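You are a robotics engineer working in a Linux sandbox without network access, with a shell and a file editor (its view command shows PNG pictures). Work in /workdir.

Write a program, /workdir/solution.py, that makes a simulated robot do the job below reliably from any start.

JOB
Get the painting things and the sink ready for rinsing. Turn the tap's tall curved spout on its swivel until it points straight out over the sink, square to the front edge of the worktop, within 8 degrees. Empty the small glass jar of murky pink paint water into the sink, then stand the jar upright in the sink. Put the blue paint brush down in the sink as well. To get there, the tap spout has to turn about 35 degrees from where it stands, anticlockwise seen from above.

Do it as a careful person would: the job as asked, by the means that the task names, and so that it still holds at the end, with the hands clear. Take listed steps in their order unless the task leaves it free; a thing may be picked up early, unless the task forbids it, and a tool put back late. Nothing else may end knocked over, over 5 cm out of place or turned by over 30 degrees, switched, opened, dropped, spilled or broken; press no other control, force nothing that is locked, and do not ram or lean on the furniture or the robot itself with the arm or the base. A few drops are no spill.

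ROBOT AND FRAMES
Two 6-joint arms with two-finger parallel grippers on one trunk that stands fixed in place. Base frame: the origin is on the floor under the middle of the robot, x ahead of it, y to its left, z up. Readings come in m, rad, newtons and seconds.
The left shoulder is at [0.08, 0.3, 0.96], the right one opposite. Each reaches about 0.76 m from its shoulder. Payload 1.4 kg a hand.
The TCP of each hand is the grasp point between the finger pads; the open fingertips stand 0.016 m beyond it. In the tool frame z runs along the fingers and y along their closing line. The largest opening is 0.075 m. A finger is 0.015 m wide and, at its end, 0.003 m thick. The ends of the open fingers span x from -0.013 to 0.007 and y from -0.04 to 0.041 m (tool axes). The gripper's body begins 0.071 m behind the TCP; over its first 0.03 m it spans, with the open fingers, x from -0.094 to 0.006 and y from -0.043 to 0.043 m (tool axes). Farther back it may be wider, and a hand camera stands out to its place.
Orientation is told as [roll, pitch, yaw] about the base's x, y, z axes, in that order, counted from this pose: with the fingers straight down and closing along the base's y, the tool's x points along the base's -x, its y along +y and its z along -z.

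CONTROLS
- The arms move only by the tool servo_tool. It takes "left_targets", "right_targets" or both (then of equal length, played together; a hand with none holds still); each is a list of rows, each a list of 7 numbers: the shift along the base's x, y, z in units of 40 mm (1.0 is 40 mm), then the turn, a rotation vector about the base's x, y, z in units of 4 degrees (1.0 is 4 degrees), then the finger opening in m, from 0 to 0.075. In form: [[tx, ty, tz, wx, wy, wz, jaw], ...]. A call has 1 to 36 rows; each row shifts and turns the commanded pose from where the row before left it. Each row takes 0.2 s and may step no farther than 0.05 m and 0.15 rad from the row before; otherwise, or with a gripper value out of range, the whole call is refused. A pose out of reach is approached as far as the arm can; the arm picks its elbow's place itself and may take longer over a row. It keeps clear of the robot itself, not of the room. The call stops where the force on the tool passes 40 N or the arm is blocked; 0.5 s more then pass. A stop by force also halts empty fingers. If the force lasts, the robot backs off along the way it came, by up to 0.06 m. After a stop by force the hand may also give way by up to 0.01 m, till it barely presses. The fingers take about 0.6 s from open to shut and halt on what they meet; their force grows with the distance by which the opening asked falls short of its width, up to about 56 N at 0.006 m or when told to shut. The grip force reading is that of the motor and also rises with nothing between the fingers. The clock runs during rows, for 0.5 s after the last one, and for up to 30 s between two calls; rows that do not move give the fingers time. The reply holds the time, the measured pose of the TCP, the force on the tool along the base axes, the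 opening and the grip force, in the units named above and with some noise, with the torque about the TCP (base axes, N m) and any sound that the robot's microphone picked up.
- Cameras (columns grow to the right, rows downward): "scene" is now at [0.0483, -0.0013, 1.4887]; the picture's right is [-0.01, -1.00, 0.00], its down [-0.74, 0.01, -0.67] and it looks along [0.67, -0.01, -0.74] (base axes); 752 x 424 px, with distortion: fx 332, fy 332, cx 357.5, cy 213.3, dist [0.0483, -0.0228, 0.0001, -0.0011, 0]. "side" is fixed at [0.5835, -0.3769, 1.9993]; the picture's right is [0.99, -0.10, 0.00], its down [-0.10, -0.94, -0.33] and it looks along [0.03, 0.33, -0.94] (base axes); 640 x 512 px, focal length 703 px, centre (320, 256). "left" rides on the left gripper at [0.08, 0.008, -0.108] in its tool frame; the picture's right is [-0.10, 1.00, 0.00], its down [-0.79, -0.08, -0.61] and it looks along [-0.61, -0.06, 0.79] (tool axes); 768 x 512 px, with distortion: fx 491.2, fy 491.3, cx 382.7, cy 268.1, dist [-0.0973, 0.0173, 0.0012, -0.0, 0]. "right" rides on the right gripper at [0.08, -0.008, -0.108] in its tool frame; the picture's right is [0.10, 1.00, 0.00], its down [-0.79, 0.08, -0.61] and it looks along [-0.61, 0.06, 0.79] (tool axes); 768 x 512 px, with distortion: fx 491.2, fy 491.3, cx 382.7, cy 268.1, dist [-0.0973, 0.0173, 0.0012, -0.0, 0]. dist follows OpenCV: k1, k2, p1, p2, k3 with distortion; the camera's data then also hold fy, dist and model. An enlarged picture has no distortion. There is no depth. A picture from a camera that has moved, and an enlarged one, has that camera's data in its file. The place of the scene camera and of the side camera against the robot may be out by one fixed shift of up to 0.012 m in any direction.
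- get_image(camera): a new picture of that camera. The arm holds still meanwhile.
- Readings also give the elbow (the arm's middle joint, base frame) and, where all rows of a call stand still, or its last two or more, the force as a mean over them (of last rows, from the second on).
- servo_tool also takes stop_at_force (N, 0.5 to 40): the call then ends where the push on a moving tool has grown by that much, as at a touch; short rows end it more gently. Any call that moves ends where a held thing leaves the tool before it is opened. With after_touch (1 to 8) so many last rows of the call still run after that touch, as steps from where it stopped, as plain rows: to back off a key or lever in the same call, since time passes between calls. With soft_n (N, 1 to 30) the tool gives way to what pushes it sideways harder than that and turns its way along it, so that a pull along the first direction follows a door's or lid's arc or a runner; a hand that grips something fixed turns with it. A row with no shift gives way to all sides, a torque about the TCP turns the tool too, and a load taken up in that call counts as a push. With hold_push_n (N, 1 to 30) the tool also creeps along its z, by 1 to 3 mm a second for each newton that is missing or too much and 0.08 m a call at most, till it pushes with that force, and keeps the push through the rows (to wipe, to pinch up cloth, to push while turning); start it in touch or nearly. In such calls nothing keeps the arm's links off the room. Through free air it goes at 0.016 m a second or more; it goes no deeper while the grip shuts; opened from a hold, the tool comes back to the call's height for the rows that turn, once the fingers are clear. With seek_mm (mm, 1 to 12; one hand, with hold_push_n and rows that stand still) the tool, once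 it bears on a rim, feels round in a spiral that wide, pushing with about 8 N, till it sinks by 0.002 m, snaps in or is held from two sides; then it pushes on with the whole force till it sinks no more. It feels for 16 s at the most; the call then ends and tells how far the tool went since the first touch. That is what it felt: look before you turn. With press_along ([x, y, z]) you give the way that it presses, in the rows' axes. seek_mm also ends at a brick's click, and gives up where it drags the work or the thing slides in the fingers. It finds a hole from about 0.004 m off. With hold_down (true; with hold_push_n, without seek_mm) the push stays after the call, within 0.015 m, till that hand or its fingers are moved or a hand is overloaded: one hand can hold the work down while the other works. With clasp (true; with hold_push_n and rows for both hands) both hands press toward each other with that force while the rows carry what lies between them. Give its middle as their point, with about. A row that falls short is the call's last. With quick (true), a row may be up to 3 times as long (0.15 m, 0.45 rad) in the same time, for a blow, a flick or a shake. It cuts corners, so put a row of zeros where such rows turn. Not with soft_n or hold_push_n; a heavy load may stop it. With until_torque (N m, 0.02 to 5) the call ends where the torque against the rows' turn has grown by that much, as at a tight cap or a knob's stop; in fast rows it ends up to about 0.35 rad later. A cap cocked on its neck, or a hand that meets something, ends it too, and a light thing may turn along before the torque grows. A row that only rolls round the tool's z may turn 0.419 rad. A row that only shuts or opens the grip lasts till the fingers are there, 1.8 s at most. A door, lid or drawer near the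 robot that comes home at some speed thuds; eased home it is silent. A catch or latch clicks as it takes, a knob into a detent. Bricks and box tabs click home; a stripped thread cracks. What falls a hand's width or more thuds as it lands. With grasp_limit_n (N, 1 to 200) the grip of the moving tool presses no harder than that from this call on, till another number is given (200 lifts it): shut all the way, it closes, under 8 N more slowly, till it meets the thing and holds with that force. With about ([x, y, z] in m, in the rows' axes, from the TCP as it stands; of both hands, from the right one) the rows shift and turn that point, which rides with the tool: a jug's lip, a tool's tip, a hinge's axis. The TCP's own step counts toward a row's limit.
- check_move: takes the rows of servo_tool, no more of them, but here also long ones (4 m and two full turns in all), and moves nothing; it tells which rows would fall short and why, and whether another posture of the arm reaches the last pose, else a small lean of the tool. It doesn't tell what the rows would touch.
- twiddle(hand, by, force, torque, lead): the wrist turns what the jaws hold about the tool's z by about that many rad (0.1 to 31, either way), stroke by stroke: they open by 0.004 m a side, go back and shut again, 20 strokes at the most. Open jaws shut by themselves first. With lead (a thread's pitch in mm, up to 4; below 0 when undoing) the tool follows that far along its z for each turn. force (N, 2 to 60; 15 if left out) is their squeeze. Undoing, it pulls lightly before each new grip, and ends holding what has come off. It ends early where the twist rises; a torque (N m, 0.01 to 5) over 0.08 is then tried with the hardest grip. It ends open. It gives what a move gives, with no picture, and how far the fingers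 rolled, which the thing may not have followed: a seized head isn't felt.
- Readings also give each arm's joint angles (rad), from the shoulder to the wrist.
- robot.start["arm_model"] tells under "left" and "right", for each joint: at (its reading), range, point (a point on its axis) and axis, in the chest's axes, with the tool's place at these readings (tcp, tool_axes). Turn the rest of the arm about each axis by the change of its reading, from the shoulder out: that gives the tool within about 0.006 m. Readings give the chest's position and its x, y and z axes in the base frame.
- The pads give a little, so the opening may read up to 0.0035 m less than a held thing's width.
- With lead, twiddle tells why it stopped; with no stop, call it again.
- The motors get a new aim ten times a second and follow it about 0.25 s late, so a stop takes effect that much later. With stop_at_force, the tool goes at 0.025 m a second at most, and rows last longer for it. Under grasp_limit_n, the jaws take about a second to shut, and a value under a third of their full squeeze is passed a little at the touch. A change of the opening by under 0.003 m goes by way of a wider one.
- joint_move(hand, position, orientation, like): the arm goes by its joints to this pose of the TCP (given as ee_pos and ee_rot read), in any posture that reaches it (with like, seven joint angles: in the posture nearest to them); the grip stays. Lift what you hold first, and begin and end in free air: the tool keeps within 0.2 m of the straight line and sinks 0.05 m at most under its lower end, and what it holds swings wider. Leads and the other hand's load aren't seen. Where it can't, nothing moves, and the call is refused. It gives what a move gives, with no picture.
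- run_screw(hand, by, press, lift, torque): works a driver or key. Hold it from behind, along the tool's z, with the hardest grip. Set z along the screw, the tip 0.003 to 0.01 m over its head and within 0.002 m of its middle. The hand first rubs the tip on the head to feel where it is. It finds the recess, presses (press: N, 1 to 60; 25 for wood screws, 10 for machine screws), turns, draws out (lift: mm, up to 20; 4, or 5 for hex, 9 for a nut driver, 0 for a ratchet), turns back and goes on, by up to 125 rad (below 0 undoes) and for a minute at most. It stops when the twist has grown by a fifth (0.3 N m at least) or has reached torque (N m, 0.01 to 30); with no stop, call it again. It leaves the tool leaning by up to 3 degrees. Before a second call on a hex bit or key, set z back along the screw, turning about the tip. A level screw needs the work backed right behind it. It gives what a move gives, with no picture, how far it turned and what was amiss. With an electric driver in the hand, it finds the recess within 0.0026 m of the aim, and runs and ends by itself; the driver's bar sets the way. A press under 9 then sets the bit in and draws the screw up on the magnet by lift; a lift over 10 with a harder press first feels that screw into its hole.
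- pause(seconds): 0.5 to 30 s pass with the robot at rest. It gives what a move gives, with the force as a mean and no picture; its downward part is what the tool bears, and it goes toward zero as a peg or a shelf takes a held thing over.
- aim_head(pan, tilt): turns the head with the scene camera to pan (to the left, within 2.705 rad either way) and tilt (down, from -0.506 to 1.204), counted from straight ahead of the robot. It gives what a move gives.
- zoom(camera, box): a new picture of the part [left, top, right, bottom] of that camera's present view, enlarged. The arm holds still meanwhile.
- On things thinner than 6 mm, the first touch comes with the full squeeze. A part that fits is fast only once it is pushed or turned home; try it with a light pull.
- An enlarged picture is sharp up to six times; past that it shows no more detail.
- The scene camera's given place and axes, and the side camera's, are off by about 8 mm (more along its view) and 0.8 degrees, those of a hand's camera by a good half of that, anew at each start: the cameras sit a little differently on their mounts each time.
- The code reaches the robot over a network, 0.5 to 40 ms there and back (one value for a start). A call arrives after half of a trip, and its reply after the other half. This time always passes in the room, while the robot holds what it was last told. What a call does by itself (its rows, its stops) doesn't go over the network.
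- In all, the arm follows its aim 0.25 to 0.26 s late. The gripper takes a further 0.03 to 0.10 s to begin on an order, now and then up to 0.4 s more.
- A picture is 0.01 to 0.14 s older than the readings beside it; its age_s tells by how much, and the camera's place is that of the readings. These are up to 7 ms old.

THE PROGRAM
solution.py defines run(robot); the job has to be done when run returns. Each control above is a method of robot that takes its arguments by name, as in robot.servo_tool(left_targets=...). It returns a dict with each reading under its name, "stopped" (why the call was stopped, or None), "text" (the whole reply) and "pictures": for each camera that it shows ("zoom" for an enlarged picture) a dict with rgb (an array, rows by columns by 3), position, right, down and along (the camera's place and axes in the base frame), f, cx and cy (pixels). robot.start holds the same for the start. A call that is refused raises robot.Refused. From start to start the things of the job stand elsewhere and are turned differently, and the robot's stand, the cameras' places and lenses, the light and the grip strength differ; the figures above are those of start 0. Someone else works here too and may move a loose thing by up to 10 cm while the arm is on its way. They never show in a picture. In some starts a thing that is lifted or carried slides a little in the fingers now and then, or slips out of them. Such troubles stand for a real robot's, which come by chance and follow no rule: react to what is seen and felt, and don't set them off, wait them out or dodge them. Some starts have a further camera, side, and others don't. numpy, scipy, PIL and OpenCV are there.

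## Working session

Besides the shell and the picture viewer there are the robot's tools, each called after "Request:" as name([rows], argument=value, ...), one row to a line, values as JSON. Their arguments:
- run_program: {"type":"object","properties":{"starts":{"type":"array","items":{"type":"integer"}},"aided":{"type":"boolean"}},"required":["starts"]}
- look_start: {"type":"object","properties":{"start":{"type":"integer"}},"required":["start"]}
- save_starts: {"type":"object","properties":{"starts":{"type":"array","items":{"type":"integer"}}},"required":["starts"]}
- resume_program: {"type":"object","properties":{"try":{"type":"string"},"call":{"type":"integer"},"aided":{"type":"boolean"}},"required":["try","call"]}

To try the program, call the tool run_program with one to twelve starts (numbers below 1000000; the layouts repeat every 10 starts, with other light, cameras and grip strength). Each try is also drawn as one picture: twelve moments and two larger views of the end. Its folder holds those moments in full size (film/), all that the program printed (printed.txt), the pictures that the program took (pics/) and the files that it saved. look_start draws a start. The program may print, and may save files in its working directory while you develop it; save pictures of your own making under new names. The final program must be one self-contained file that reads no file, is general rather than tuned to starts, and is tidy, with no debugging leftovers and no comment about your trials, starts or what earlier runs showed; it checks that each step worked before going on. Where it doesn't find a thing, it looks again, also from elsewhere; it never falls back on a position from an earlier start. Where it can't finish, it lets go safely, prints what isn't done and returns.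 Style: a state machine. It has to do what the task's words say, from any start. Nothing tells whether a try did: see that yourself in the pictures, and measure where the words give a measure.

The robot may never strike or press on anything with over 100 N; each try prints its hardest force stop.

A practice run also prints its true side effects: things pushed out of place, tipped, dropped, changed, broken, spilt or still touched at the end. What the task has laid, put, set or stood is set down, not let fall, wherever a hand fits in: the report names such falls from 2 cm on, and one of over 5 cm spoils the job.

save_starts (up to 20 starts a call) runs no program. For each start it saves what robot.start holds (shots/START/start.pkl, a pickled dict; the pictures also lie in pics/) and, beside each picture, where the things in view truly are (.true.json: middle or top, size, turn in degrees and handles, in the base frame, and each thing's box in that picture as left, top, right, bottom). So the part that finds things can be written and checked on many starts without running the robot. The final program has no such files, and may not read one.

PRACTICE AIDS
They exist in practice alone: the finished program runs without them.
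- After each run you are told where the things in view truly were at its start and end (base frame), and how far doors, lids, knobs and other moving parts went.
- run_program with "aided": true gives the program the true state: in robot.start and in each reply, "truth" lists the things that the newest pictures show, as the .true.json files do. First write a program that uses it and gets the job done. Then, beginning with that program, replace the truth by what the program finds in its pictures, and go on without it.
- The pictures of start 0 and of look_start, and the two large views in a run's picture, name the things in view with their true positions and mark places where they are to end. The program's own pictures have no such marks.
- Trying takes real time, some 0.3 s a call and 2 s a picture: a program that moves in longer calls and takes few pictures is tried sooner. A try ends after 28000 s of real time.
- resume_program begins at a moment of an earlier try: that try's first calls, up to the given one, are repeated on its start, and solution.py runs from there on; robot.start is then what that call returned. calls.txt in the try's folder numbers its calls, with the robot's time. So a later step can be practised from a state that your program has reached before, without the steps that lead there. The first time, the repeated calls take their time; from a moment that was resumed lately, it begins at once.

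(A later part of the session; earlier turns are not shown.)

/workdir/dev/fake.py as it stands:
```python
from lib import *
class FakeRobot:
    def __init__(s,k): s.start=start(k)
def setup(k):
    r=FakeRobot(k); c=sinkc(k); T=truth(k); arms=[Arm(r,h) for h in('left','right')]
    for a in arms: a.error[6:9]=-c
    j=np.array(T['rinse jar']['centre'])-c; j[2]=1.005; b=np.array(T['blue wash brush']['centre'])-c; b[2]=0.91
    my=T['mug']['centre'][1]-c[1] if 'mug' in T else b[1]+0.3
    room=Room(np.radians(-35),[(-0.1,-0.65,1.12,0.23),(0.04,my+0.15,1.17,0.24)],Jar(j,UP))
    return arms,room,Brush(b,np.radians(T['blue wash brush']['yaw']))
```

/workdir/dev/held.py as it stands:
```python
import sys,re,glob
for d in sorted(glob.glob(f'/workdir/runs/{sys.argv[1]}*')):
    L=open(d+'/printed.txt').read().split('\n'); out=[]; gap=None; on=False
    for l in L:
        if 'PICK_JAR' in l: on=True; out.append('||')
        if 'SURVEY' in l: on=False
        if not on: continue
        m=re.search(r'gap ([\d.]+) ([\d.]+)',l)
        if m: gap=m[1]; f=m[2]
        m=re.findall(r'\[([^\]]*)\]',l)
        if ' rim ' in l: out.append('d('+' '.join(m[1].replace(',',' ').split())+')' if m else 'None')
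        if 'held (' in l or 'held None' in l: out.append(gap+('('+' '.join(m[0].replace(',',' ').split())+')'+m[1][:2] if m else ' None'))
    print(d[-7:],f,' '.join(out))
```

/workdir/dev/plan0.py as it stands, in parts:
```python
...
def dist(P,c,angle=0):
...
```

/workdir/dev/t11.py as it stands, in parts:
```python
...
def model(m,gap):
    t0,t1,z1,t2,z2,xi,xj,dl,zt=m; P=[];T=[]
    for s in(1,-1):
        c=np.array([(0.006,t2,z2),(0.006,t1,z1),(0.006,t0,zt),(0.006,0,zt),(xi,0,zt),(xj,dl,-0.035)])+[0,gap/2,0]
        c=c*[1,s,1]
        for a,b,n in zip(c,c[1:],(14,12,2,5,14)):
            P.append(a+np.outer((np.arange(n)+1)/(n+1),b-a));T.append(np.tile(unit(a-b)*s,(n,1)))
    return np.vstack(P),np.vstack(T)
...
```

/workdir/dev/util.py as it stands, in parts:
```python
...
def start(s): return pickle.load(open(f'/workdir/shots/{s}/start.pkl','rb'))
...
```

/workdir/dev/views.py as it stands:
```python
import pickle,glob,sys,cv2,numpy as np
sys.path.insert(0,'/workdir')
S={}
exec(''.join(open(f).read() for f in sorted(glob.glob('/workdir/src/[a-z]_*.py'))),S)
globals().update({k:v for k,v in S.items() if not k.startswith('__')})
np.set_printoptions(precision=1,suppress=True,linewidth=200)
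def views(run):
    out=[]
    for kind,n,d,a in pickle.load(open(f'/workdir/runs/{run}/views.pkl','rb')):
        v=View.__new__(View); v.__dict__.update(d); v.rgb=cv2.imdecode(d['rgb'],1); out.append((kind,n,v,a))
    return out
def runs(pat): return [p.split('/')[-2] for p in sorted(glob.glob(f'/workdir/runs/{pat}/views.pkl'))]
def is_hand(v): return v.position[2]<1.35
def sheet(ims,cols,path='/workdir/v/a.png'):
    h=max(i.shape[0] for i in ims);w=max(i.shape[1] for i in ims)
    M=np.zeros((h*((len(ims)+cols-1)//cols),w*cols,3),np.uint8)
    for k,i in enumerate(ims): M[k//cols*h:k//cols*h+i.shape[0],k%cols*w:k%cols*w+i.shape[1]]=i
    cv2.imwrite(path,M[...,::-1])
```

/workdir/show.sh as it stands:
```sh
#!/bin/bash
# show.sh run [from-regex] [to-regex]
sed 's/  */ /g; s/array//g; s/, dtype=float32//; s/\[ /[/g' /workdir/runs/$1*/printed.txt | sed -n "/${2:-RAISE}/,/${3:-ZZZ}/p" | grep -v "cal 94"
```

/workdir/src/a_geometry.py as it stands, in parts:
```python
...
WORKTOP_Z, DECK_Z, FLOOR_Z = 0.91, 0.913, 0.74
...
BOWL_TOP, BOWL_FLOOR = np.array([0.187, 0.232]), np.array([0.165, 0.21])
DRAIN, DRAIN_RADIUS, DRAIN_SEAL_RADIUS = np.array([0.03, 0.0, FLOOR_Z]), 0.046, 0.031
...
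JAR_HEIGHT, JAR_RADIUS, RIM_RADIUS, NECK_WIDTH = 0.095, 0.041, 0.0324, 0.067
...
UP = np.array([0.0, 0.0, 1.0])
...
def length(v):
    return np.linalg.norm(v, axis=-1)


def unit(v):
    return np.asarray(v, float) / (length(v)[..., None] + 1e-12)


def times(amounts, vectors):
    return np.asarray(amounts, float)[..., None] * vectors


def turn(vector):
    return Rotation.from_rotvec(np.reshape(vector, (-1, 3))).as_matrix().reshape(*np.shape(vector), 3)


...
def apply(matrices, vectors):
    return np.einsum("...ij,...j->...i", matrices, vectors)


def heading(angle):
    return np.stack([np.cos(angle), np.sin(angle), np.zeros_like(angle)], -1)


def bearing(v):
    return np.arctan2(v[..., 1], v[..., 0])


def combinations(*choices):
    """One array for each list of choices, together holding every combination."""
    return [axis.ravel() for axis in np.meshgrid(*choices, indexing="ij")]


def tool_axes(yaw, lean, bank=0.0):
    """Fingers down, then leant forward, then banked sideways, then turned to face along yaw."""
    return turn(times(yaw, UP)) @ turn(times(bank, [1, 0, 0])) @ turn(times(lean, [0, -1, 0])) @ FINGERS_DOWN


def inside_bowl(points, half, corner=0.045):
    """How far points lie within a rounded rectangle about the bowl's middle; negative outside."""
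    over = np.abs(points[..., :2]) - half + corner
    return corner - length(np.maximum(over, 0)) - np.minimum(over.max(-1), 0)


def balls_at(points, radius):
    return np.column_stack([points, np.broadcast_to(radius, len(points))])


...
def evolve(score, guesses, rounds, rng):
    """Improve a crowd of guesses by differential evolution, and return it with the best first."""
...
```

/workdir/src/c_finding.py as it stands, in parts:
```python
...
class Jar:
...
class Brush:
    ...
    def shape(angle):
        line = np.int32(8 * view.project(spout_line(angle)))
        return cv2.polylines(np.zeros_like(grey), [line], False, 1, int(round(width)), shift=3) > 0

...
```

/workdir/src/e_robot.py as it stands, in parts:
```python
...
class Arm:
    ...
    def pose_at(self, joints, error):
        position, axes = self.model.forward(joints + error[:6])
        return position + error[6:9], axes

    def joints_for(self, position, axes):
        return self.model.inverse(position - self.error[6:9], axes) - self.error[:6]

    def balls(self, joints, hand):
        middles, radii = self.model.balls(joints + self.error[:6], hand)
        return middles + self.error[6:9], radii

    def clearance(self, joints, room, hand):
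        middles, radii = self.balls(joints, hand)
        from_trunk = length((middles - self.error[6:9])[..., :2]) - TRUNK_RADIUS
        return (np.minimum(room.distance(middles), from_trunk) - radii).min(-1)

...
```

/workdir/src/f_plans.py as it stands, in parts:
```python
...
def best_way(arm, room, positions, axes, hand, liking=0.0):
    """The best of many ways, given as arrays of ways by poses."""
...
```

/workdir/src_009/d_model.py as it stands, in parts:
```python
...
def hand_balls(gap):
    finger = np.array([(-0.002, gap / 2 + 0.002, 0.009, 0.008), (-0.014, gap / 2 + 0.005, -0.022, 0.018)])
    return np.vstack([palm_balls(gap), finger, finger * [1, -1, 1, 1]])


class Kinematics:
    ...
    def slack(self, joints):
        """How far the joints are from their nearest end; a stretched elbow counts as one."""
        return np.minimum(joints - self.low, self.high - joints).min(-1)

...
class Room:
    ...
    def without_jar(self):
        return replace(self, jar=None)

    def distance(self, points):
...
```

```bash
cd /workdir; export OMP_NUM_THREADS=1; python dev/held.py 011 | cut -c1-420; cd dev; python t34.py '011*' 2>&1 | cut -c1-300
```

```text
_start1 0.1 || d(-0.9 4.4 1.3) d(4.8 -1.2 0.5) 65.8(-3. 0.5 4.)55 64.7(4.9 0.7 6.)62 64.7(3.9 -6.1 -3.8)22 64.6(11.5 -0.4 8.1)30 64.6(5.1 0.8 6.)60 65.1(16.3 0.2 -0.2)46 65.1(20.1 0.2 0.9)57 65.1(18.3 0.5 0.5)59
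start21 0.0 || d(0.9 1.8 0.2) d(5.1 -0. 4.5) 65.3(4.7 0.7 4.5)50 65.3(-0.6 1.7 3.3)58 65.2(-4.3 -4.1 -7.)23 65.0(-2.1 -4. -0.2)21 64.7(10.1 1.5 2.2)33 64.7(10.1 1.2 2.1)27 64.7(10.1 1.1 2.1)30 64.7(10.6 1.3 2.2)29
start28 0.1 || d(-2.5 1.4 2.3) d(4.5 0.9 2.6) 65.2(7.1 -0. 3.3)56 65.2(8.2 -0. 3.4)61 65.2(11.1 -1.3 4.)25 65.0(0.9 3.3 -0.6)26 65.0(7.7 -0. 3.4)57 65.0(12.5 -0.3 4.1)55 65.0(15.7 0.7 4.5)45 65.0(15.4 0.6 4.5)43
start32 0.0 || d(-0.5 0.5 -1.6) d(1.2 -1.8 3.6) 66.6(13.5 0.2 4.1)57
start33 0.2 || d(-0.2 0.9 -0.8) d(3.7 1.8 2.4) 65.6(9.2 -0. 7.5)38 65.6(0.4 -1. 5.)63 65.6(8. 0.3 7.2)39 65.7(9.7 0.3 7.5)31 65.7(0.6 -0.9 5.)61 65.7(2.4 1.1 5.4)58 65.7(-0. 1.6 4.9)55 65.7(3.6 1. 5.7)55
start34 0.1 || d(-1.2 -0.3 2.1) d(5.2 -4.8 4.) 65.2(-2.2 1.8 3.8)52 65.2(-4. 0.6 3.3)51 65.2(8.8 -0.1 7.3)37 64.7(10.7 -0.5 7.6)37 64.7(1.4 -0.8 5.)53 64.7(-1.2 -1.2 4.2)57 64.7(-1.3 -1.3 3.9)49 64.7(-1.4 -1.3 3.9)48
start35 0.0 || d(1.1 2.9 1.9) d(2.3 1.8 5.) 65.0(22.5 -0.1 -1.4)68 65.0(30.1 -1.5 -0.1)68 65.0(18.8 -0.3 -1.1)25 64.6 None 64.6(30.6 -1.4 0.)65
start36 0.0 || d(1. 2.8 1.1) d(1.4 -0.1 4.8) 65.7(-1.5 -0.2 1.4)55 65.7(0.2 -0.4 1.9)50 65.7(1.6 -1.9 2.1)27 65.1(2.2 5.2 -4.3)43 65.1(2.7 5.8 -4.4)35 65.1(2. 6.4 -4.7)41 65.1(2.1 6.4 -4.6)37 65.1(4.3 5.1 -4.4)37
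start37 0.0 || d(-4.4 1.2 1.1) d(4. 0.7 2.4) 65.3(6. -0. 5.2)59 65.3(1.6 1.5 4.6)50 65.3(-11.9 -8.3 3.)25 65.2(17.4 -1.9 -8.6)21 65.0(6.8 -1.9 2.6)25 65.0(12.9 -4.9 -14.3)27 65.0(-11.2 -4.5 -0.1)21 65.0(-10.2 -4.8 0.1)22
start38 0.0 || d(-0.6 1.3 1.4) d(1.9 -0.7 3.1) 64.9(48.8 -2.1 -2.)31
start39 0.1 || d(0. 3.5 -0.4) d(1.5 -1.2 4.3) 65.6(-2. 0.1 2.)50 65.6(-2.9 -0.1 1.9)53 65.6(11.3 0. 5.7)32 65.6(11.9 0.1 5.9)36 65.6(-2.4 -0. 2.)50 65.6(-2.6 0.6 1.8)49 65.6(-3.9 0.1 1.6)45 65.6(-3.9 0.1 1.6)45
start40 0.1 || d(-2.4 4.9 -0.3) d(1.1 -0.4 5.3) 66.0(2.8 -0.9 3.5)60 66.0(3.2 -0.9 3.6)62 66.0(12.9 -0.4 6.2)31 65.5 None 65.6(12. 1. 3.5)29 65.1(9.3 1.2 2.7)24 65.1(9.5 1.4 2.6)26 65.1(9.8 1.5 2.6)26
1 64 [9 7.4 2° 64 r330][11 7.8 2° 70 r328][6 -7.8 -8° 38 r241][1 4.9 -1° 32 r326][11 7.8 2° 65 r328][15 0.3 -2° 57 r284][16 0.2 -1° 65 r285][16 0.2 -1° 66 r285]
21 64 [7 5.2 2° 62 r320][11 6.1 2° 69 r319][4 1.7 4° 24 r314][4 5.9 -6° 21 r308][13 6.1 -6° 67 r297][13 6.0 -6° 55 r297][13 6.0 -6° 54 r297][13 6.0 -6° 54 r297]
28 58 [10 3.6 1° 60 r293][15 4.3 1° 68 r294][6 -15.6 1° 50 r208][8 -2.2 -4° 42 r255][9 7.9 -8° 63 r290][9 7.9 -8° 55 r290][7 7.9 -8° 41 r290][10 8.2 -8° 47 r290]
32 58 [14 4.1 1° 64 r275]
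33 64 [4 5.5 1° 39 r300][6 6.4 2° 68 r303][8 6.9 1° 47 r302][10 8.5 -2° 31 r299][6 6.4 1° 66 r302][10 7.1 2° 69 r302][10 7.2 2° 67 r302][10 7.3 2° 68 r302]
34 64 [11 7.1 2° 65 r316][6 5.9 2° 62 r316][5 6.9 -2° 42 r313][10 6.9 1° 36 r313][10 6.9 2° 62 r316][10 6.8 2° 72 r315][9 6.7 2° 65 r316][9 6.8 2° 64 r315]
35 64 [13 -3.0 -1° 67 r268][14 -2.8 -2° 57 r267][9 -3.2 -2° 32 r270][5 -3.3 -10° 19 r253][13 -3.0 -2° 57 r266]
36 64 [8 3.6 2° 67 r312][7 3.4 2° 60 r313][5 2.9 1° 31 r310][-8 -5.3 0° 57 r285][-2 -4.4 1° 48 r287][-6 -5.1 1° 47 r285][-6 -5.2 1° 49 r285][-6 -5.3 1° 50 r285]
37 58 [8 5.4 1° 65 r309][13 6.1 1° 64 r309][7 5.2 1° 18 r309][2 -9.1 -2° 23 r239][5 6.4 -8° 48 r293][4 7.7 -9° 37 r297][10 7.3 -9° 44 r292][11 7.3 -9° 43 r292]
38 58 [1 -3.6 -3° 48 r242]
39 64 [11 4.8 2° 61 r296][5 3.5 1° 62 r294][11 6.4 -2° 34 r293][6 3.6 1° 44 r293][10 4.6 2° 57 r295][10 4.7 2° 64 r295][11 4.8 2° 62 r295][13 5.1 2° 60 r295]
40 64 [12 5.4 2° 65 r279][4 3.7 1° 64 r277][6 4.3 -0° 32 r276][10 6.6 -9° 20 r262][7 7.8 -11° 63 r263][13 8.5 -11° 63 r263][12 8.9 -11° 54 r264][13 9.1 -11° 58 r264]
```

```bash
cd /workdir; for s in 32 35 38; do echo "### $s"; bash show.sh 011_start$s PICK_JAR SURVEY | head -40 | cut -c1-220; done; ls runs/011_start35; tail -c 1500 runs/011_start35/*.txt | tr -s ' ' | tail -40 | cut -c1-300
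```

```text
### 32
== PICK_JAR
 choose take the jar right 1.93 -0.22 lean 26 bank 0
 #57 t145 r at [-289. -184.1 1065.5] miss [-1.8 -1.7 -0.5] qlag [-956 -718 422 13 7 64] ++---+ F [-1 0 0] gap 74.6 0.1 
 #58 rim (([-267.8, -180.2, 1003.4]), ([-0.5, 0.5, -1.6]), ([93.7]))
 #59 t150 r at [-317.3 -184.7 999.1] miss [0.2 -0.2 -0.3] qlag [17 628 -984 907 26 0] --+--+ F [2 1 2] gap 74.6 0.0 
 #60 rim (([-266.6, -182. , 1007. ]), ([1.2, -1.8, 3.6]), ([57.7]))
 #61 t155 r at [-270.1 -182.8 1002.9] miss [-3.5 -0.8 -5.1] qlag [-1 -228 140 67 -1 3] -+---+ F [-2 -1 -2] gap 74.6 0.1 
 #62 t156 r at [-266.6 -182.8 1005.1] miss [0. -0.8 2.1] qlag [3 -3 -7 7 4 5] -++--+ F [-1 -1 3] gap 74.6 0.1 
 #63 t158 r at [-266.7 -182.1 1003.2] miss [-0.1 -0.1 0.2] qlag [0 1 0 0 1 0] +++-++ F [1 0 1] gap 74.6 0.1 
 #64 t160 r at [-266.2 -181.6 1003.1] miss [0.3 0.4 0.1] qlag [1 0 7 -6 3 5] +++-++ F [1 -1 3] gap 66.6 58.1 
 #65 t163 r at [-265.5 -182.1 1031.6] miss [1.1 -0.1 -3.3] qlag [3 14 145 -75 4 6] ---+-- F [1 -1 -3] gap 66.6 57.3 
 held (([13.5, 0.2, 4.1]), ([57.2]))
== EMPTY_JAR
 #67 t167 r at [-150.7 -93.9 1053.2] miss [-49.6 -46.3 77.1] qlag [-338 -520 495 -6 -602 -393] +++-++ F [6 3 2] gap 0.1 43.4 stopped in row 22 (right hand): the held thing left the tool; the comm {'heard': 'thud'}
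EMPTY_JAR: stopped in row 22 (right hand): the held thing left the tool; the commanded pose is now the measured one
== RECOVER
 #68 t170 r at [-150.6 -94.1 1052.8] miss [0.1 -0.2 -0.4] qlag [0 0 -1 1 0 0] +++-++ F [0 0 0] gap 74.8 0.0 
 #69 t173 r at [-156.7 -97.7 1156.5] miss [-1.5 -0.7 3.9] qlag [3 -26 435 -391 2 2] -+-+-- F [-4 -1 -4] gap 74.8 0.0 
== SURVEY
### 35
== PICK_JAR
 choose take the jar right 1.93 -0.22 lean 26 bank 0
 #73 t185 r at [-291.4 -2.7 1063.6] miss [-2.2 -3.3 -2.4] qlag [-1449 -904 615 23 10 25] ++--++ F [-3 -3 -3] gap 74.6 0.1 
 #74 rim (([-270.8, 13.5, 1006.9]), ([1.1, 2.9, 1.9]), ([86.6]))
 #75 t192 r at [-313.5 -11.4 1000.5] miss [0.6 0. -2.4] qlag [-20 636 -1187 1205 -29 0] +-+-+- F [3 1 1] gap 74.6 0.0 
 #76 rim (([-268.5, 15.3, 1011.9]), ([2.3, 1.8, 5. ]), ([80.1]))
 #77 t196 r at [-270.9 13.1 1007.8] miss [-2.4 -2.2 -5. ] qlag [9 -217 175 26 7 0] -+---- F [-3 -2 -2] gap 74.6 0.2 
 #78 t198 r at [-269. 14.5 1008.6] miss [-0.5 -0.9 0.7] qlag [1 -2 -11 9 0 -2] -++--- F [-1 -1 2] gap 74.6 0.0 
 #79 t199 r at [-268.6 14.2 1008.8] miss [-0.1 -1.2 0.9] qlag [3 2 4 -10 1 -3] -++--- F [0 0 2] gap 65.1 60.5 
 #80 t202 r at [-268.1 14.7 1031. ] miss [0.4 -0.7 -8.8] qlag [1 29 118 -62 -2 -1] ---+-- F [-1 -1 -6] gap 65.0 58.9 
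 held (([22.5, -0.1, -1.4]), ([68.5]))
 #82 t204 r at [-268.7 14.2 1038. ] miss [-0.2 -1.1 -1.9] qlag [3 0 -3 0 5 1] +--+-- F [0 0 -3] gap 65.0 58.7 
== EMPTY_JAR
 #83 t212 r at [-82.1 -4.4 1022.1] miss [-0.5 0.9 46.1] qlag [392 -798 891 -306 806 502] -++--- F [3 0 0] gap 65.0 58.5 
 #84 t214 r at [-81.2 -4.6 983. ] miss [0.4 0.7 7. ] qlag [-2 -6 -121 143 -8 -2] -++--- F [0 1 -1] gap 65.0 58.8 
 held (([30.1, -1.5, -0.1]), ([68.8]))
 #86 t218 r at [-83.4 3.4 1003.5] miss [0.1 1.6 2.6] qlag [-247 -42 344 -501 -765 449] ++-++- F [-6 -3 -6] gap 65.0 58.6 
 held (([18.8, -0.3, -1.1]), ([25.3]))
 #88 t225 r at [-91.6 39.7 1008. ] miss [2.3 -1.1 -0.8] qlag [-310 -292 -20 287 -1212 729] +++-+- F [2 2 -1] gap 64.6 57.8 
 held None
 #92 t233 r at [-80.4 -5.3 968. ] miss [1.3 0. -8. ] qlag [561 322 -342 208 1985 -1193] -++--+ F [5 2 -1] gap 64.6 57.8 
 held (([30.6, -1.4, 0. ]), ([65.3]))
== STAND_JAR
 #94 t237 r at [32.9 -79. 1026.7] miss [-43.4 41.8 115.8] qlag [33 -156 354 85 -550 -322] -+--++ F [11 2 2] gap 0.0 46.1 stopped in row 11 (right hand): the held thing left the tool; the comm {'heard': 'thud'}
STAND_JAR: stopped in row 11 (right hand): the held thing left the tool; the commanded pose is now the measured one
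== RECOVER
 #95 t238 r at [32.9 -79.1 1027.2] miss [0. -0.1 0.5] qlag [1 0 0 1 4 0] -+--++ F [4 1 0] gap 75.1 0.0 
 #96 t241 r at [2.6 -84.3 1120.4] miss [1.7 1.6 -1.3] qlag [3 91 221 -311 4 0] ---+-- F [-2 0 -1] gap 75.1 0.0 
== SURVEY
### 38
== PICK_JAR
 choose take the jar right 1.94 -0.22 lean 26 bank 0
 #72 t178 r at [-291.7 -103.8 1065.8] miss [-3.3 -2.6 -0.2] qlag [-1177 -791 480 -6 14 -19] ++---+ F [-3 -2 -3] gap 75.1 0.0 
 #73 rim (([-269.6, -94.8, 1006.4]), ([-0.6, 1.3, 1.4]), ([92.8]))
 #74 t184 r at [-317.6 -106.5 1002.3] miss [0.3 1.2 -0.1] qlag [-29 607 -1012 960 -37 -4] +-+-+- F [3 0 1] gap 75.1 0.1 
 #75 rim (([-267.6, -95.5, 1009.5]), ([1.9, -0.7, 3.1]), ([64.3]))
 #76 t188 r at [-272.4 -96.1 1007. ] miss [-4.7 -0.6 -3.5] qlag [9 -211 148 49 4 4] -+---- F [-4 0 -2] gap 75.1 0.0 
 #77 t190 r at [-268.1 -95.2 1007.7] miss [-0.5 0.3 2.2] qlag [-3 0 -12 13 -5 -2] -++--- F [-1 0 0] gap 75.1 0.1 
 #78 t191 r at [-267.9 -95.3 1007.3] miss [-0.3 0.2 1.8] qlag [-3 3 4 -5 -6 -2] -++--- F [-1 0 2] gap 75.1 0.1 
 #79 t193 r at [-267.2 -95.2 1005.9] miss [0.4 0.3 0.4] qlag [-6 3 2 -1 -11 -4] -++--- F [1 1 2] gap 75.1 0.0 
 #80 t195 r at [-267. -95.5 1005.9] miss [0.6 0. 0.4] qlag [-3 5 6 -5 -5 -3] -++--- F [0 0 2] gap 65.0 54.7 
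 #81 t198 r at [-268.2 -95. 1031.6] miss [-0.6 0.5 -5.9] qlag [-4 27 133 -77 -2 0] +--+++ F [0 -1 -6] gap 64.9 55.2 
 held (([48.8, -2.1, -2. ]), ([31.]))
== EMPTY_JAR
 #83 t202 r at [-134.7 -103.2 1049.5] miss [-44.7 7.2 73.4] qlag [236 -524 541 -62 550 354] -++--- F [0 -1 0] gap 0.1 42.1 stopped in row 21 (right hand): the held thing left the tool; the comm {'heard': 'thud'}
EMPTY_JAR: stopped in row 21 (right hand): the held thing left the tool; the commanded pose is now the measured one
== RECOVER
 #84 t204 r at [-134.8 -103.6 1049.4] miss [-0.1 -0.4 -0.1] qlag [0 0 0 -2 -2 0] -++--- F [3 1 1] gap 75.3 0.0 
 #85 t208 r at [-138.5 -102.7 1154.2] miss [-2.1 -0.1 4.8] qlag [-2 -51 481 -416 -3 -1] ++-++- F [-5 -1 -3] gap 75.3 0.0 
== SURVEY
calls.txt
film
film.png
pics
printed.txt
solution.py
views.pkl
122 290.2 s servo_tool
123 292.2 s servo_tool
124 299.7 s servo_tool
125 299.8 s get_image
126 299.8 s zoom
127 300.0 s zoom
128 307.9 s servo_tool
129 309.6 s servo_tool
130 312.1 s servo_tool
131 312.2 s get_image
132 314.6 s servo_tool
133 316.1 s servo_tool
134 317.6 s servo_tool
135 319.2 s servo_tool
136 320.7 s servo_tool
137 320.7 s get_image
138 322.7 s servo_tool
139 326.1 s servo_tool
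140 326.1 s get_image
141 331.4 s servo_tool
142 331.4 s get_image
143 335.8 s servo_tool
144 335.8 s get_image
145 337.3 s servo_tool
146 337.4 s get_image
147 338.9 s servo_tool
148 340.5 s servo_tool
149 342.0 s servo_tool
150 343.5 s servo_tool
151 345.3 s servo_tool
152 349.2 s servo_tool
153 351.1 s servo_tool
154 359.3 s servo_tool
155 360.4 s servo_tool
156 360.4 s get_image
157 360.5 s zoom
158 360.6 s zoom

==> runs/011_start35/printed.txt <==
 
```

```bash
cd /workdir/dev; cat lib.py; cat > t36.py <<'EOF'
from fake import *
import sys,time
from multiprocessing import Pool
def pinch(lean, s, d=0.034, bank=np.radians(15)):
    C = 0.006*np.array([-np.cos(lean), -np.sin(lean)]) + 0.016*np.array([np.sin(lean), -np.cos(lean)])
    xl = C[0] - d*np.tan(lean); xu = C[0] + 0.013*np.cos(lean) + (d - 0.013*np.sin(lean))*np.tan(np.radians(40) - lean)
    y = (0.033 + np.sqrt(max(0.0305**2 - (xu-xl)**2/4,1e-6)))/2; z0 = d + C[1]
    return np.array([-(xl+xu)/2, s*(y + z0*np.sin(bank)), -z0*np.cos(bank)]), tool_axes(0.0, lean, s*bank)
TILT=np.radians(float(sys.argv[1]))
def one(k):
    arms,room,brush=setup(k); room.spout=0.0; room=room.without_jar(); res=[]; t=time.time(); rng=np.random.default_rng(0)
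    for arm,s,L in itertools.product(arms,(1,-1),(20,30,40,50)):
        g=pinch(np.radians(L),s); jar=Jar(-g[0]@g[1],UP@g[1])
        hand=np.vstack([hand_balls(0.01),balls_at([jar.rim-0.045*jar.axis],0.05)])
        def ev(G):
            lip=G[:,:3]*[0.08,0.12,0.08]+[0,0,0.98]; phi=G[:,3]*np.pi; tw=G[:,4]*np.pi
            fw=heading(phi); up=turn(times(tw,UP))@g[1]; T=turn(TILT*np.cross(UP,fw))
            rel=-RIM_RADIUS*fw-up@jar.rim
            P=lip+apply(T,rel); A=T@up
            q=arm.joints_for(P,A); ease=np.minimum(arm.model.slack(q)/0.1,arm.clearance(q,room,hand)/0.015)
            ang=np.degrees(np.arccos((unit(-(up@jar.rim)*[1,1,0])*fw).sum(-1)))
            ins=np.minimum(inside_bowl(lip,BOWL_TOP),inside_bowl(lip+0.04*fw,BOWL_TOP))
            m,r=arm.balls(q,hand_balls(0.01)); stream=lip[:,None]+times(np.sqrt([.1,.3,.6,1])*0.04,fw[:,None])-times(np.array([.1,.3,.6,1])*0.15,UP)
            dry=(length(m[:,:,None]-stream[:,None])-r[:,None]).min((1,2))
            e=np.min([ease,(ins-0.05)/0.02,(ang-40)/20,dry/0.02],0)
            return np.minimum(e,1)*0.5-np.maximum(lip[:,2],0.9),e,lip,phi,ang,q
        G=evolve(lambda G:ev(G)[0],rng.uniform(-1,1,(5000,5)),0,rng)[:200]
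        G=evolve(lambda G:ev(G)[0],G,40,rng)[:1]
        w,e,lip,phi,ang,q=[x[0] for x in ev(G)]
        res.append(f'{arm.side[0]} s{s:2d} L{L} e{e:.1f} lip {(lip*1e3).astype(int)} to {np.degrees(phi):.0f} ang {ang:.0f} q {np.degrees(q-arm.model.zero).round().astype(int)}')
    return f'{k} t{time.time()-t:.0f}\n'+'\n'.join('   '+s for s in res)
print('\n'.join(Pool(2).map(one,[3,7])))
EOF
OMP_NUM_THREADS=1 python t36.py 115
```

```text
import glob
exec(compile(''.join(open(f).read() for f in sorted(glob.glob('/workdir/src/[a-z]_*.py'))),'/workdir/build.py','exec'))
from util import loadpic,start,truth,save,poly,dots,grid,pickle,json
import time
np.set_printoptions(precision=1,suppress=True,linewidth=200)
def sinkc(s): return np.array([*truth(s)['sink bowl inside']['top'][:2],0])
3 t3
   l s 1 L20 e0.1 lip [-74 177 984] to 189 ang 41 q [ 50  80  19 -14  68 117]
   l s 1 L30 e0.0 lip [-132  130  951] to 68 ang 41 q [ 31  81  16   6 -66 116]
   l s 1 L40 e0.4 lip [-125  128  975] to 74 ang 49 q [ 32  73  15  31 -58 114]
   l s 1 L50 e1.2 lip [ -67  135 1036] to 170 ang 162 q [  38   69   39  -44  -26 -111]
   l s-1 L20 e-0.1 lip [-98 141 979] to 110 ang 38 q [  33   67   47  -28  -47 -117]
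   l s-1 L30 e0.0 lip [ -84   94 1017] to 137 ang 159 q [ 48  78  26 -41  38 114]
   l s-1 L40 e1.5 lip [ -80  108 1044] to 126 ang 166 q [ 46  73  30 -43  35 106]
   l s-1 L50 e0.0 lip [-65 167 924] to -162 ang 40 q [  48   75   18   31   44 -116]
   r s 1 L20 e1.1 lip [  91  -52 1010] to 164 ang 161 q [  1  76  36 -55  39 109]
   r s 1 L30 e1.1 lip [-40 -30 901] to 110 ang 75 q [ 13  68  39  53  82 -88]
   r s 1 L40 e1.1 lip [-34 -15 886] to 117 ang 61 q [  14   56   66   14   66 -109]
   r s 1 L50 e1.3 lip [-18 -43 892] to 118 ang 73 q [ 11  70  26  70  64 -99]
   r s-1 L20 e1.0 lip [ 105   34 1016] to 176 ang 177 q [   2   78   31  -55  -16 -100]
   r s-1 L30 e1.0 lip [-37  -4 890] to -109 ang 67 q [-17  74  30  60 -81  78]
   r s-1 L40 e1.2 lip [-28  53 891] to -112 ang 72 q [-10  64  44  47 -71  98]
   r s-1 L50 e1.3 lip [-12   9 869] to -121 ang 70 q [-14  71  29  62 -63 100]
7 t3
   l s 1 L20 e1.0 lip [  68   71 1023] to 169 ang 172 q [  18   74   36  -52  -18 -112]
   l s 1 L30 e1.0 lip [-62  -7 944] to 85 ang 67 q [ 14  72  27  32 -77 112]
   l s 1 L40 e1.2 lip [-91 -10 881] to 91 ang 73 q [ 16  65  47  33 -69 111]
   l s 1 L50 e1.2 lip [-85   7 892] to 92 ang 65 q [ 15  65  36  56 -61 101]
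   l s-1 L20 e1.0 lip [  81  120 1022] to 166 ang 170 q [ 17  75  35 -53  26 108]
   l s-1 L30 e1.0 lip [-84 -14 985] to -143 ang 64 q [  46   64   33   35   78 -108]
   l s-1 L40 e1.2 lip [ -7 105 903] to -137 ang 71 q [  32   76   19   51   69 -107]
   l s-1 L50 e1.1 lip [-33 104 932] to -139 ang 61 q [  32   61   36   54   59 -105]
   r s 1 L20 e1.0 lip [  98 -130 1024] to -166 ang 167 q [ 15  79  24 -45  25 112]
   r s 1 L30 e1.5 lip [  72  -83 1034] to -150 ang 176 q [ 19  73  35 -51  23 104]
   r s 1 L40 e1.0 lip [   7 -112  892] to 132 ang 61 q [  30   80   16   42   67 -106]
   r s 1 L50 e1.2 lip [ -33 -109  946] to 138 ang 63 q [  32   63   28   63   60 -103]
   r s-1 L20 e1.0 lip [  72  -95 1022] to -168 ang 173 q [  15   74   37  -54  -20 -109]
   r s-1 L30 e1.4 lip [  71  -56 1012] to -161 ang 162 q [  15   78   27  -45  -37 -110]
   r s-1 L40 e1.2 lip [-89  35 899] to -87 ang 71 q [ 18  70  32  45 -69 107]
   r s-1 L50 e1.0 lip [-73   0 875] to -93 ang 61 q [ 15  64  43  40 -58 108]
```

```bash
cd /workdir; grep -E "TRY|TRUE" runs/013_start7/printed.txt | sed 's/  */ /g' | cut -c1-140; ls runs/013_start7/pics | grep -v json | tr '\n' ' '
```

```text
 TRY 20 14 30
 TRUE [ 404. -120. 958.] rel [33.7 27.4 79.3] 0 33.0 gap 0.0319
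 TRUE [ 404. -120. 958.] rel [12.6 31.2 33.1] 0 33.0 gap 0.0319
 TRUE [ 403. -121. 958.] rel [14.1 30.8 32.6] 0 36.0 gap 0.0077
 TRUE [ 404. -122. 979.] rel [14.6 31.1 33.7] 1 36.0 gap 0.0077
 TRUE [ 399. -124. 958.] rel [38.6 27.3 78.7] 0 36.0 gap 0.0321
 TRY 40 14 30
 TRUE [ 399. -124. 958.] rel [63.8 30.7 62.7] 0 36.0 gap 0.0321
 TRUE [ 399. -124. 958.] rel [31.2 32.4 27.9] 0 36.0 gap 0.0321
 TRUE [ 402. -122. 959.] rel [28.9 31.1 30.2] 2 32.0 gap 0.0087
 TRUE [ 402. -125. 973.] rel [31. 31.2 31.5] 2 32.0 gap 0.0086
 TRUE [ 399. -126. 958.] rel [65.9 28.8 63.1] 0 32.0 gap 0.0326
 TRY 40 14 38
 TRUE [ 399. -126. 958.] rel [61.8 28.4 55.5] 0 32.0 gap 0.0326
 TRUE [ 399. -126. 958.] rel [28.6 30.4 20.1] 0 32.0 gap 0.0326
 TRUE [ 402. -125. 959.] rel [25.2 31.4 21.5] 1 28.0 gap 0.0106
 TRUE [ 401. -125. 972.] rel [26.7 32.6 22.2] 1 28.0 gap 0.0106
 TRUE [ 398. -126. 958.] rel [61.8 29.5 53.3] 0 28.0 gap 0.032
 TRY 30 14 36
 TRUE [ 398. -126. 958.] rel [48.5 28.7 69.5] 0 28.0 gap 0.032
 TRUE [ 398. -126. 958.] rel [20.2 30.4 26.5] 0 28.0 gap 0.032
 TRUE [ 400. -124. 959.] rel [16.5 32.8 26. ] 2 26.0 gap 0.0086
 TRUE [ 400. -125. 976.] rel [17.3 32.5 26.2] 2 26.0 gap 0.0086
 TRUE [ 393. -126. 958.] rel [51.3 32.1 66.4] 0 26.0 gap 0.0322
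 TRY 40 8 30
 TRUE [ 393. -126. 958.] rel [67.5 24.5 65.8] 0 26.0 gap 0.0322
 TRUE [ 393. -126. 958.] rel [34.1 26.6 31. ] 0 26.0 gap 0.0322
 TRUE [ 397. -123. 960.] rel [28.4 30.6 32.7] 5 19.0 gap 0.008
 TRUE [ 396. -123. 976.] rel [29.4 30.2 32.6] 5 19.0 gap 0.008
 TRUE [ 391. -124. 958.] rel [68.3 28.9 65.4] 0 20.0 gap 0.0319
 TRY 50 14 32
 TRUE [ 391. -124. 958.] rel [77.3 27.9 47. ] 0 20.0 gap 0.0319
 TRUE [ 391. -124. 958.] rel [40.5 31.6 16.7] 0 20.0 gap 0.0319
 TRUE [ 400. -121. 960.] rel [35.7 30.2 24.1] 5 8.0 gap 0.0112
 TRUE [ 398. -125. 971.] rel [37.3 29.9 25.2] 3 7.0 gap 0.0111
 TRUE [ 396. -125. 958.] rel [73.2 26.2 49.1] 0 6.0 gap 0.0319
000_left.png 000_right.png 000_scene.png 000_side.png 010_scene.png 013_scene.png 014_scene.png 015_zoom.png 016_zoom.png 019_left.png 021_left.png 024_left.png 027_left.png 030_scene.png 031_zoom.png 032_zoom.png 035_right.png 037_right.png 040_right.png 043_right.png 046_scene.png 047_zoom.png 048_zoom.png 055_right.png 059_right.png 061_right.png 063_right.png 064_zoom.png 069_right.png 074_right.png 078_right.png 080_right.png 082_right.png 083_zoom.png 088_right.png 093_right.png 095_right.png 098_right.png 100_right.png 101_zoom.png 106_right.png 109_right.png 112_right.png 114_right.png 116_right.png 117_zoom.png 122_right.png 126_right.png 130_right.png 132_right.png 134_right.png 135_zoom.png 140_right.png 143_right.png 150_right.png 152_right.png 154_right.png 156_zoom.png 160_right.png 
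```

```bash
cd /workdir; cp -r src src_011; cd dev; cat > t37.py <<'EOF'
from fake import *
import sys,time
from multiprocessing import Pool
PINCH_BANK=np.radians(15); PINCH_GAP=0.036; TILT=np.radians(float(sys.argv[1])); CARRY_RIM=1.04
def pinch(lean, s, d=0.036, bank=PINCH_BANK):
    C = 0.006*np.array([-np.cos(lean), -np.sin(lean)]) + 0.016*np.array([np.sin(lean), -np.cos(lean)])
    xl = C[0] - d*np.tan(lean); xu = C[0] + 0.013*np.cos(lean) + (d - 0.013*np.sin(lean))*np.tan(np.radians(40) - lean)
    y = (0.033 + np.sqrt(max(0.0305**2 - (xu-xl)**2/4,1e-6)))/2; z0 = d + C[1]
    return np.array([-(xl+xu)/2, s*(y + z0*np.sin(bank)), -z0*np.cos(bank)]), tool_axes(0.0, lean, s*bank)
def poses(rim,yaw,grip,outs,ups):
    p,R=grip; Z=turn(times(yaw,UP))[:,None]; out=unit(UP-R[:,1]*R[2,1])
    return rim[...,None,:]+apply(Z,p+times(outs,out)+times(ups,UP)),Z@R
def pour(arm,room,start,jar,rng):
    hand=np.vstack([hand_balls(0.01),jar.balls()]); room=room.without_jar()
    rim0=start[0]+start[1]@jar.rim
    def way(G):
        over=G[:,:3]*[0.1,0.15,0.05]+[-0.03,0,rim0[2]]; swing=2*G[:,3]
        part=np.linspace(0.2,1,5)
        A=turn(times(np.outer(swing,part),UP))@start[1]
        carry=arm.joints_for(rim0+times(part,(over-rim0)[:,None])-A@jar.rim,A)
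        end=G[:,4:7]*[0.08,0.12,0.06]+[-0.02,0,0.95]
        B=turn(TILT*heading(np.pi*G[:,7]))@turn(times(np.pi*G[:,8],UP))@start[1]
        last=arm.joints_for(end-B@jar.rim,B)
        return np.hstack([carry,np.linspace(carry[:,-1],last,11,axis=1)[:,1:]])
    def judge(q):
        P,A=arm.pose_at(q,arm.error); ax=A@jar.axis; rim=P+A@jar.rim
        lip=rim+RIM_RADIUS*unit(np.cross(ax,np.cross(ax,UP)))
        stream=lip[...,None,:]+times([0,0.02,0.03,0.04],unit(ax*[1,1,0])[...,None,:])-times([0,.04,.09,.15],UP)
        m,r=arm.balls(q,hand)
        clear=(room.distance(m)-r).min(-1)
        n=len(hand); mm,rr=m[...,-n-3:-6,:],r[-n-3:-6]
        dry=(length(mm[...,None,:]-stream[...,None,:,:])-rr[:,None]).min((-1,-2))
        wet=np.min([(inside_bowl(stream,BOWL_TOP).min(-1)-0.05)/0.03,dry/0.02,(length(lip-P)-0.02)/0.02],0)
        ease=np.min([arm.model.slack(q)/0.1,clear/0.015,np.where(ax[...,2]<0.82,wet,9)],0).min(1)
        high=np.where(ax[...,2]<0.6,lip[...,2],0.88).max(1)
        return -4*np.exp(-1.5*ease)-4*(high-0.9)-0.05*length(q[:,-1]-q[:,min(4,q.shape[1]-1)])**2,ease,lip,ax,length(lip-P)
    G=rng.uniform(-1,1,(4000,9))
    G=evolve(lambda G:judge(way(G)[:,-1:])[0],G,0,rng)[:300]
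    G=evolve(lambda G:judge(way(G)[:,-1:])[0],G,10,rng)
    G[:,:4]=rng.uniform(-1,1,(300,4))
    G=evolve(lambda G:judge(way(G))[0],G,0,rng)[:100]
    G=evolve(lambda G:judge(way(G))[0],G,60,rng)[:1]
    return way(G)[0],[x[0] for x in judge(way(G))]
def one(k):
    arms,room,brush=setup(k); room.spout=0.0; res=[]; t=time.time(); rng=np.random.default_rng(0)
    for arm,s,L in itertools.product(arms,(1,-1),eval(sys.argv[2])):
        g=pinch(np.radians(L),s); jar=Jar(-g[0]@g[1],UP@g[1])
        yaw=np.radians(np.arange(-120,121,5))
        pick=best_way(arm,room.without_jar(),*poses(room.jar.rim,yaw,g,[0.085,0.05,0,0],[0,0,0,0.035]),hand_balls(PINCH_GAP),-0.1*np.abs(yaw-bearing(room.jar.rim-arm.shoulder)))
        if pick.ease<0.4: continue
        x,y,yaw=combinations(np.linspace(-0.1,0.1,11),np.linspace(-0.145,0.145,13),np.radians(np.arange(-110,111,10)))
        foot=np.column_stack([x,y,0*x+FLOOR_Z]); flat=length(foot-DRAIN)>DRAIN_RADIUS+JAR_RADIUS+0.012; foot,yaw=foot[flat],yaw[flat]
        stand=best_way(arm,room.without_jar(),*poses(foot+JAR_HEIGHT*UP,yaw,g,[0,0,0,0.06],[0.08,0.02,0,0]),hand_balls(PINCH_GAP),2*np.minimum(length(foot-[-0.05,0.03,FLOOR_Z]),0.2))
        if stand.ease<0.4: res.append((-9,f'{arm.side[0]} s{s} L{L} stand {stand.ease:.1f}')); continue
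        q,(w,e,lip,ax,dist)=pour(arm,room,pick[-1],jar,rng)
        Q=np.degrees(q[[4,-1]]-arm.model.zero)[:,2:].round().astype(int); tilt=np.degrees(np.arccos(ax[:,2].clip(-1,1))); i=(tilt>55).argmax()
        res.append((pick.worth+w+stand.worth,f'{arm.side[0]} s{s} L{L} ease {pick.ease:.1f} {e:.1f} {stand.ease:.1f} lip {(lip[i]*1e3).astype(int)}{(lip[-1]*1e3).astype(int)} to {np.degrees(bearing(ax[[i,-1]])).round()} maxtilt {tilt.max():.0f} d {dist[[i,-1]]*1e3} q {Q[0]}{Q[1]} stand {((stand.positions[2]+stand.axes[2]@jar.rim)[:2]*1e3).astype(int)}'))
    return f'{k} t{time.time()-t:.0f}\n'+'\n'.join(f'   {w:.2f} {s}' for w,s in sorted(res)[::-1][:3])
print('\n'.join(Pool(2).map(one,range(10))))
EOF
OMP_NUM_THREADS=1 python t37.py 115 '(40,)' | sed 's/  */ /g'
```

```text
0 t2
 -1.20 r s1 L40 ease 3.6 0.8 3.4 lip [-110 -58 917][-83 -68 917] to [ 90. 109.] maxtilt 115 d [36.4 41.3] q [ 23 97 -39 -42][ 26 96 72 -58] stand [ -80 -145]
 -1.20 r s-1 L40 ease 3.6 0.8 2.8 lip [-105 -26 889][-105 84 852] to [-80. -91.] maxtilt 115 d [37.2 44.9] q [26 96 39 42][ 27 88 -73 65] stand [-80 145]
 -9.00 l s1 L40 stand -1.5
1 t2
 -0.34 r s1 L40 ease 3.6 1.5 3.6 lip [-55 18 912][-88 17 837] to [-62. -87.] maxtilt 115 d [59.2 50.1] q [26 75 -3 19][ 38 82 -76 77] stand [ -80 -145]
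 -0.81 r s-1 L40 ease 3.6 1.0 2.5 lip [-96 -28 880][-85 84 828] to [ -82. -102.] maxtilt 115 d [40.8 47.3] q [33 96 40 43][ 44 93 -72 52] stand [ 19 -120]
2 t2
 -1.38 r s-1 L40 ease 3.6 0.8 2.3 lip [-101 -80 888][-106 3 855] to [-75. -81.] maxtilt 115 d [35.3 38.6] q [24 97 40 44][ 24 82 -73 59] stand [ 0 -96]
 -1.42 r s1 L40 ease 3.6 0.7 2.9 lip [-101 -78 915][-73 -97 917] to [100. 109.] maxtilt 115 d [34.1 35.1] q [ 21 98 -40 -43][ 14 92 74 -54] stand [ -20 -145]
3 t2
 -0.95 r s-1 L40 ease 3.6 1.2 3.4 lip [-60 -71 958][-67 -69 939] to [79. 85.] maxtilt 115 d [60.4 52.6] q [ 27 73 -13 -37][ 25 61 77 -110] stand [-80 145]
 -1.07 r s1 L40 ease 3.6 0.8 3.4 lip [-102 -57 893][-72 -37 860] to [ 80. 106.] maxtilt 115 d [37.2 44.7] q [ 23 97 -39 -41][ 20 94 73 -63] stand [ -80 -145]
 -9.00 l s1 L40 stand -1.5
4 t4
 -2.83 l s-1 L40 ease 3.6 0.5 1.1 lip [-97 106 926][-95 75 943] to [-114. -119.] maxtilt 115 d [30.4 31.3] q [ 14 99 -39 -42][ 21 75 75 -62] stand [-20 145]
 -2.93 l s1 L40 ease 3.6 0.3 2.4 lip [-109 89 925][-105 94 933] to [72. 78.] maxtilt 115 d [26.9 32.9] q [34 80 35 27][ 44 59 -74 68] stand [-100 24]
 -3.90 r s-1 L40 ease 0.5 0.6 2.4 lip [-107 -107 927][-93 -84 932] to [-72. -83.] maxtilt 115 d [32.2 38.7] q [12 98 38 37][ 18 86 -73 68] stand [-100 -24]
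5 t2
 -1.41 r s-1 L40 ease 3.6 0.8 2.3 lip [-111 -84 916][-103 14 909] to [-79. -88.] maxtilt 115 d [36.7 43.7] q [28 97 40 46][ 21 92 -73 69] stand [ 0 -96]
 -1.49 r s1 L40 ease 3.6 0.7 2.9 lip [-100 -94 925][-71 -74 934] to [104. 124.] maxtilt 115 d [35.1 43.5] q [ 23 95 -39 -41][ 19 92 73 -72] stand [ -20 -145]
 -9.00 l s1 L40 stand 0.1
6 t2
 -0.26 r s1 L40 ease 3.6 1.6 3.8 lip [-45 -24 908][-88 33 822] to [-61. -77.] maxtilt 115 d [59.2 51.8] q [19 79 0 22][ 31 83 -77 74] stand [ 40 -120]
 -0.76 r s-1 L40 ease 3.6 1.1 2.5 lip [-101 -40 879][-82 47 816] to [ -78. -101.] maxtilt 115 d [41.7 47.7] q [40 96 40 46][ 41 93 -72 54] stand [ 19 -120]
7 t4
 -2.07 r s-1 L40 ease 3.6 0.5 2.7 lip [-106 -62 887][-113 -18 853] to [-74. -84.] maxtilt 115 d [32.6 43.1] q [13 98 39 39][ 30 67 -73 82] stand [-80 -24]
 -2.17 l s1 L40 ease 2.3 0.6 2.4 lip [-107 73 908][-107 13 899] to [74. 73.] maxtilt 115 d [31.9 35.8] q [25 96 40 45][ 18 72 -73 71] stand [-100 24]
 -2.73 r s1 L40 ease 3.6 0.5 1.1 lip [ -91 -106 927][-85 -66 936] to [117. 128.] maxtilt 115 d [30.8 37. ] q [ 12 98 -38 -38][ 17 78 73 -73] stand [ -20 -145]
8 t2
 -1.31 r s-1 L40 ease 3.6 0.8 2.3 lip [-107 -56 880][-95 17 831] to [-79. -97.] maxtilt 115 d [38.2 49.7] q [28 97 40 46][ 19 86 -75 80] stand [ 0 -96]
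 -1.40 r s1 L40 ease 3.6 0.7 2.8 lip [-106 -90 920][-84 -82 926] to [ 99. 119.] maxtilt 115 d [35.2 41.6] q [ 15 97 -38 -38][ 19 98 73 -61] stand [ -20 -145]
9 t2
 -0.50 r s1 L40 ease 3.6 1.7 3.8 lip [-72 -56 963][-75 -36 941] to [-78. -86.] maxtilt 115 d [55.2 53. ] q [32 84 26 56][ 41 77 -78 86] stand [ 40 -120]
 -0.87 r s-1 L40 ease 3.6 1.0 2.5 lip [-99 -49 882][-92 48 837] to [ -81. -100.] maxtilt 115 d [40.2 46.1] q [38 95 40 45][ 51 86 -72 55] stand [ 19 -120]
```

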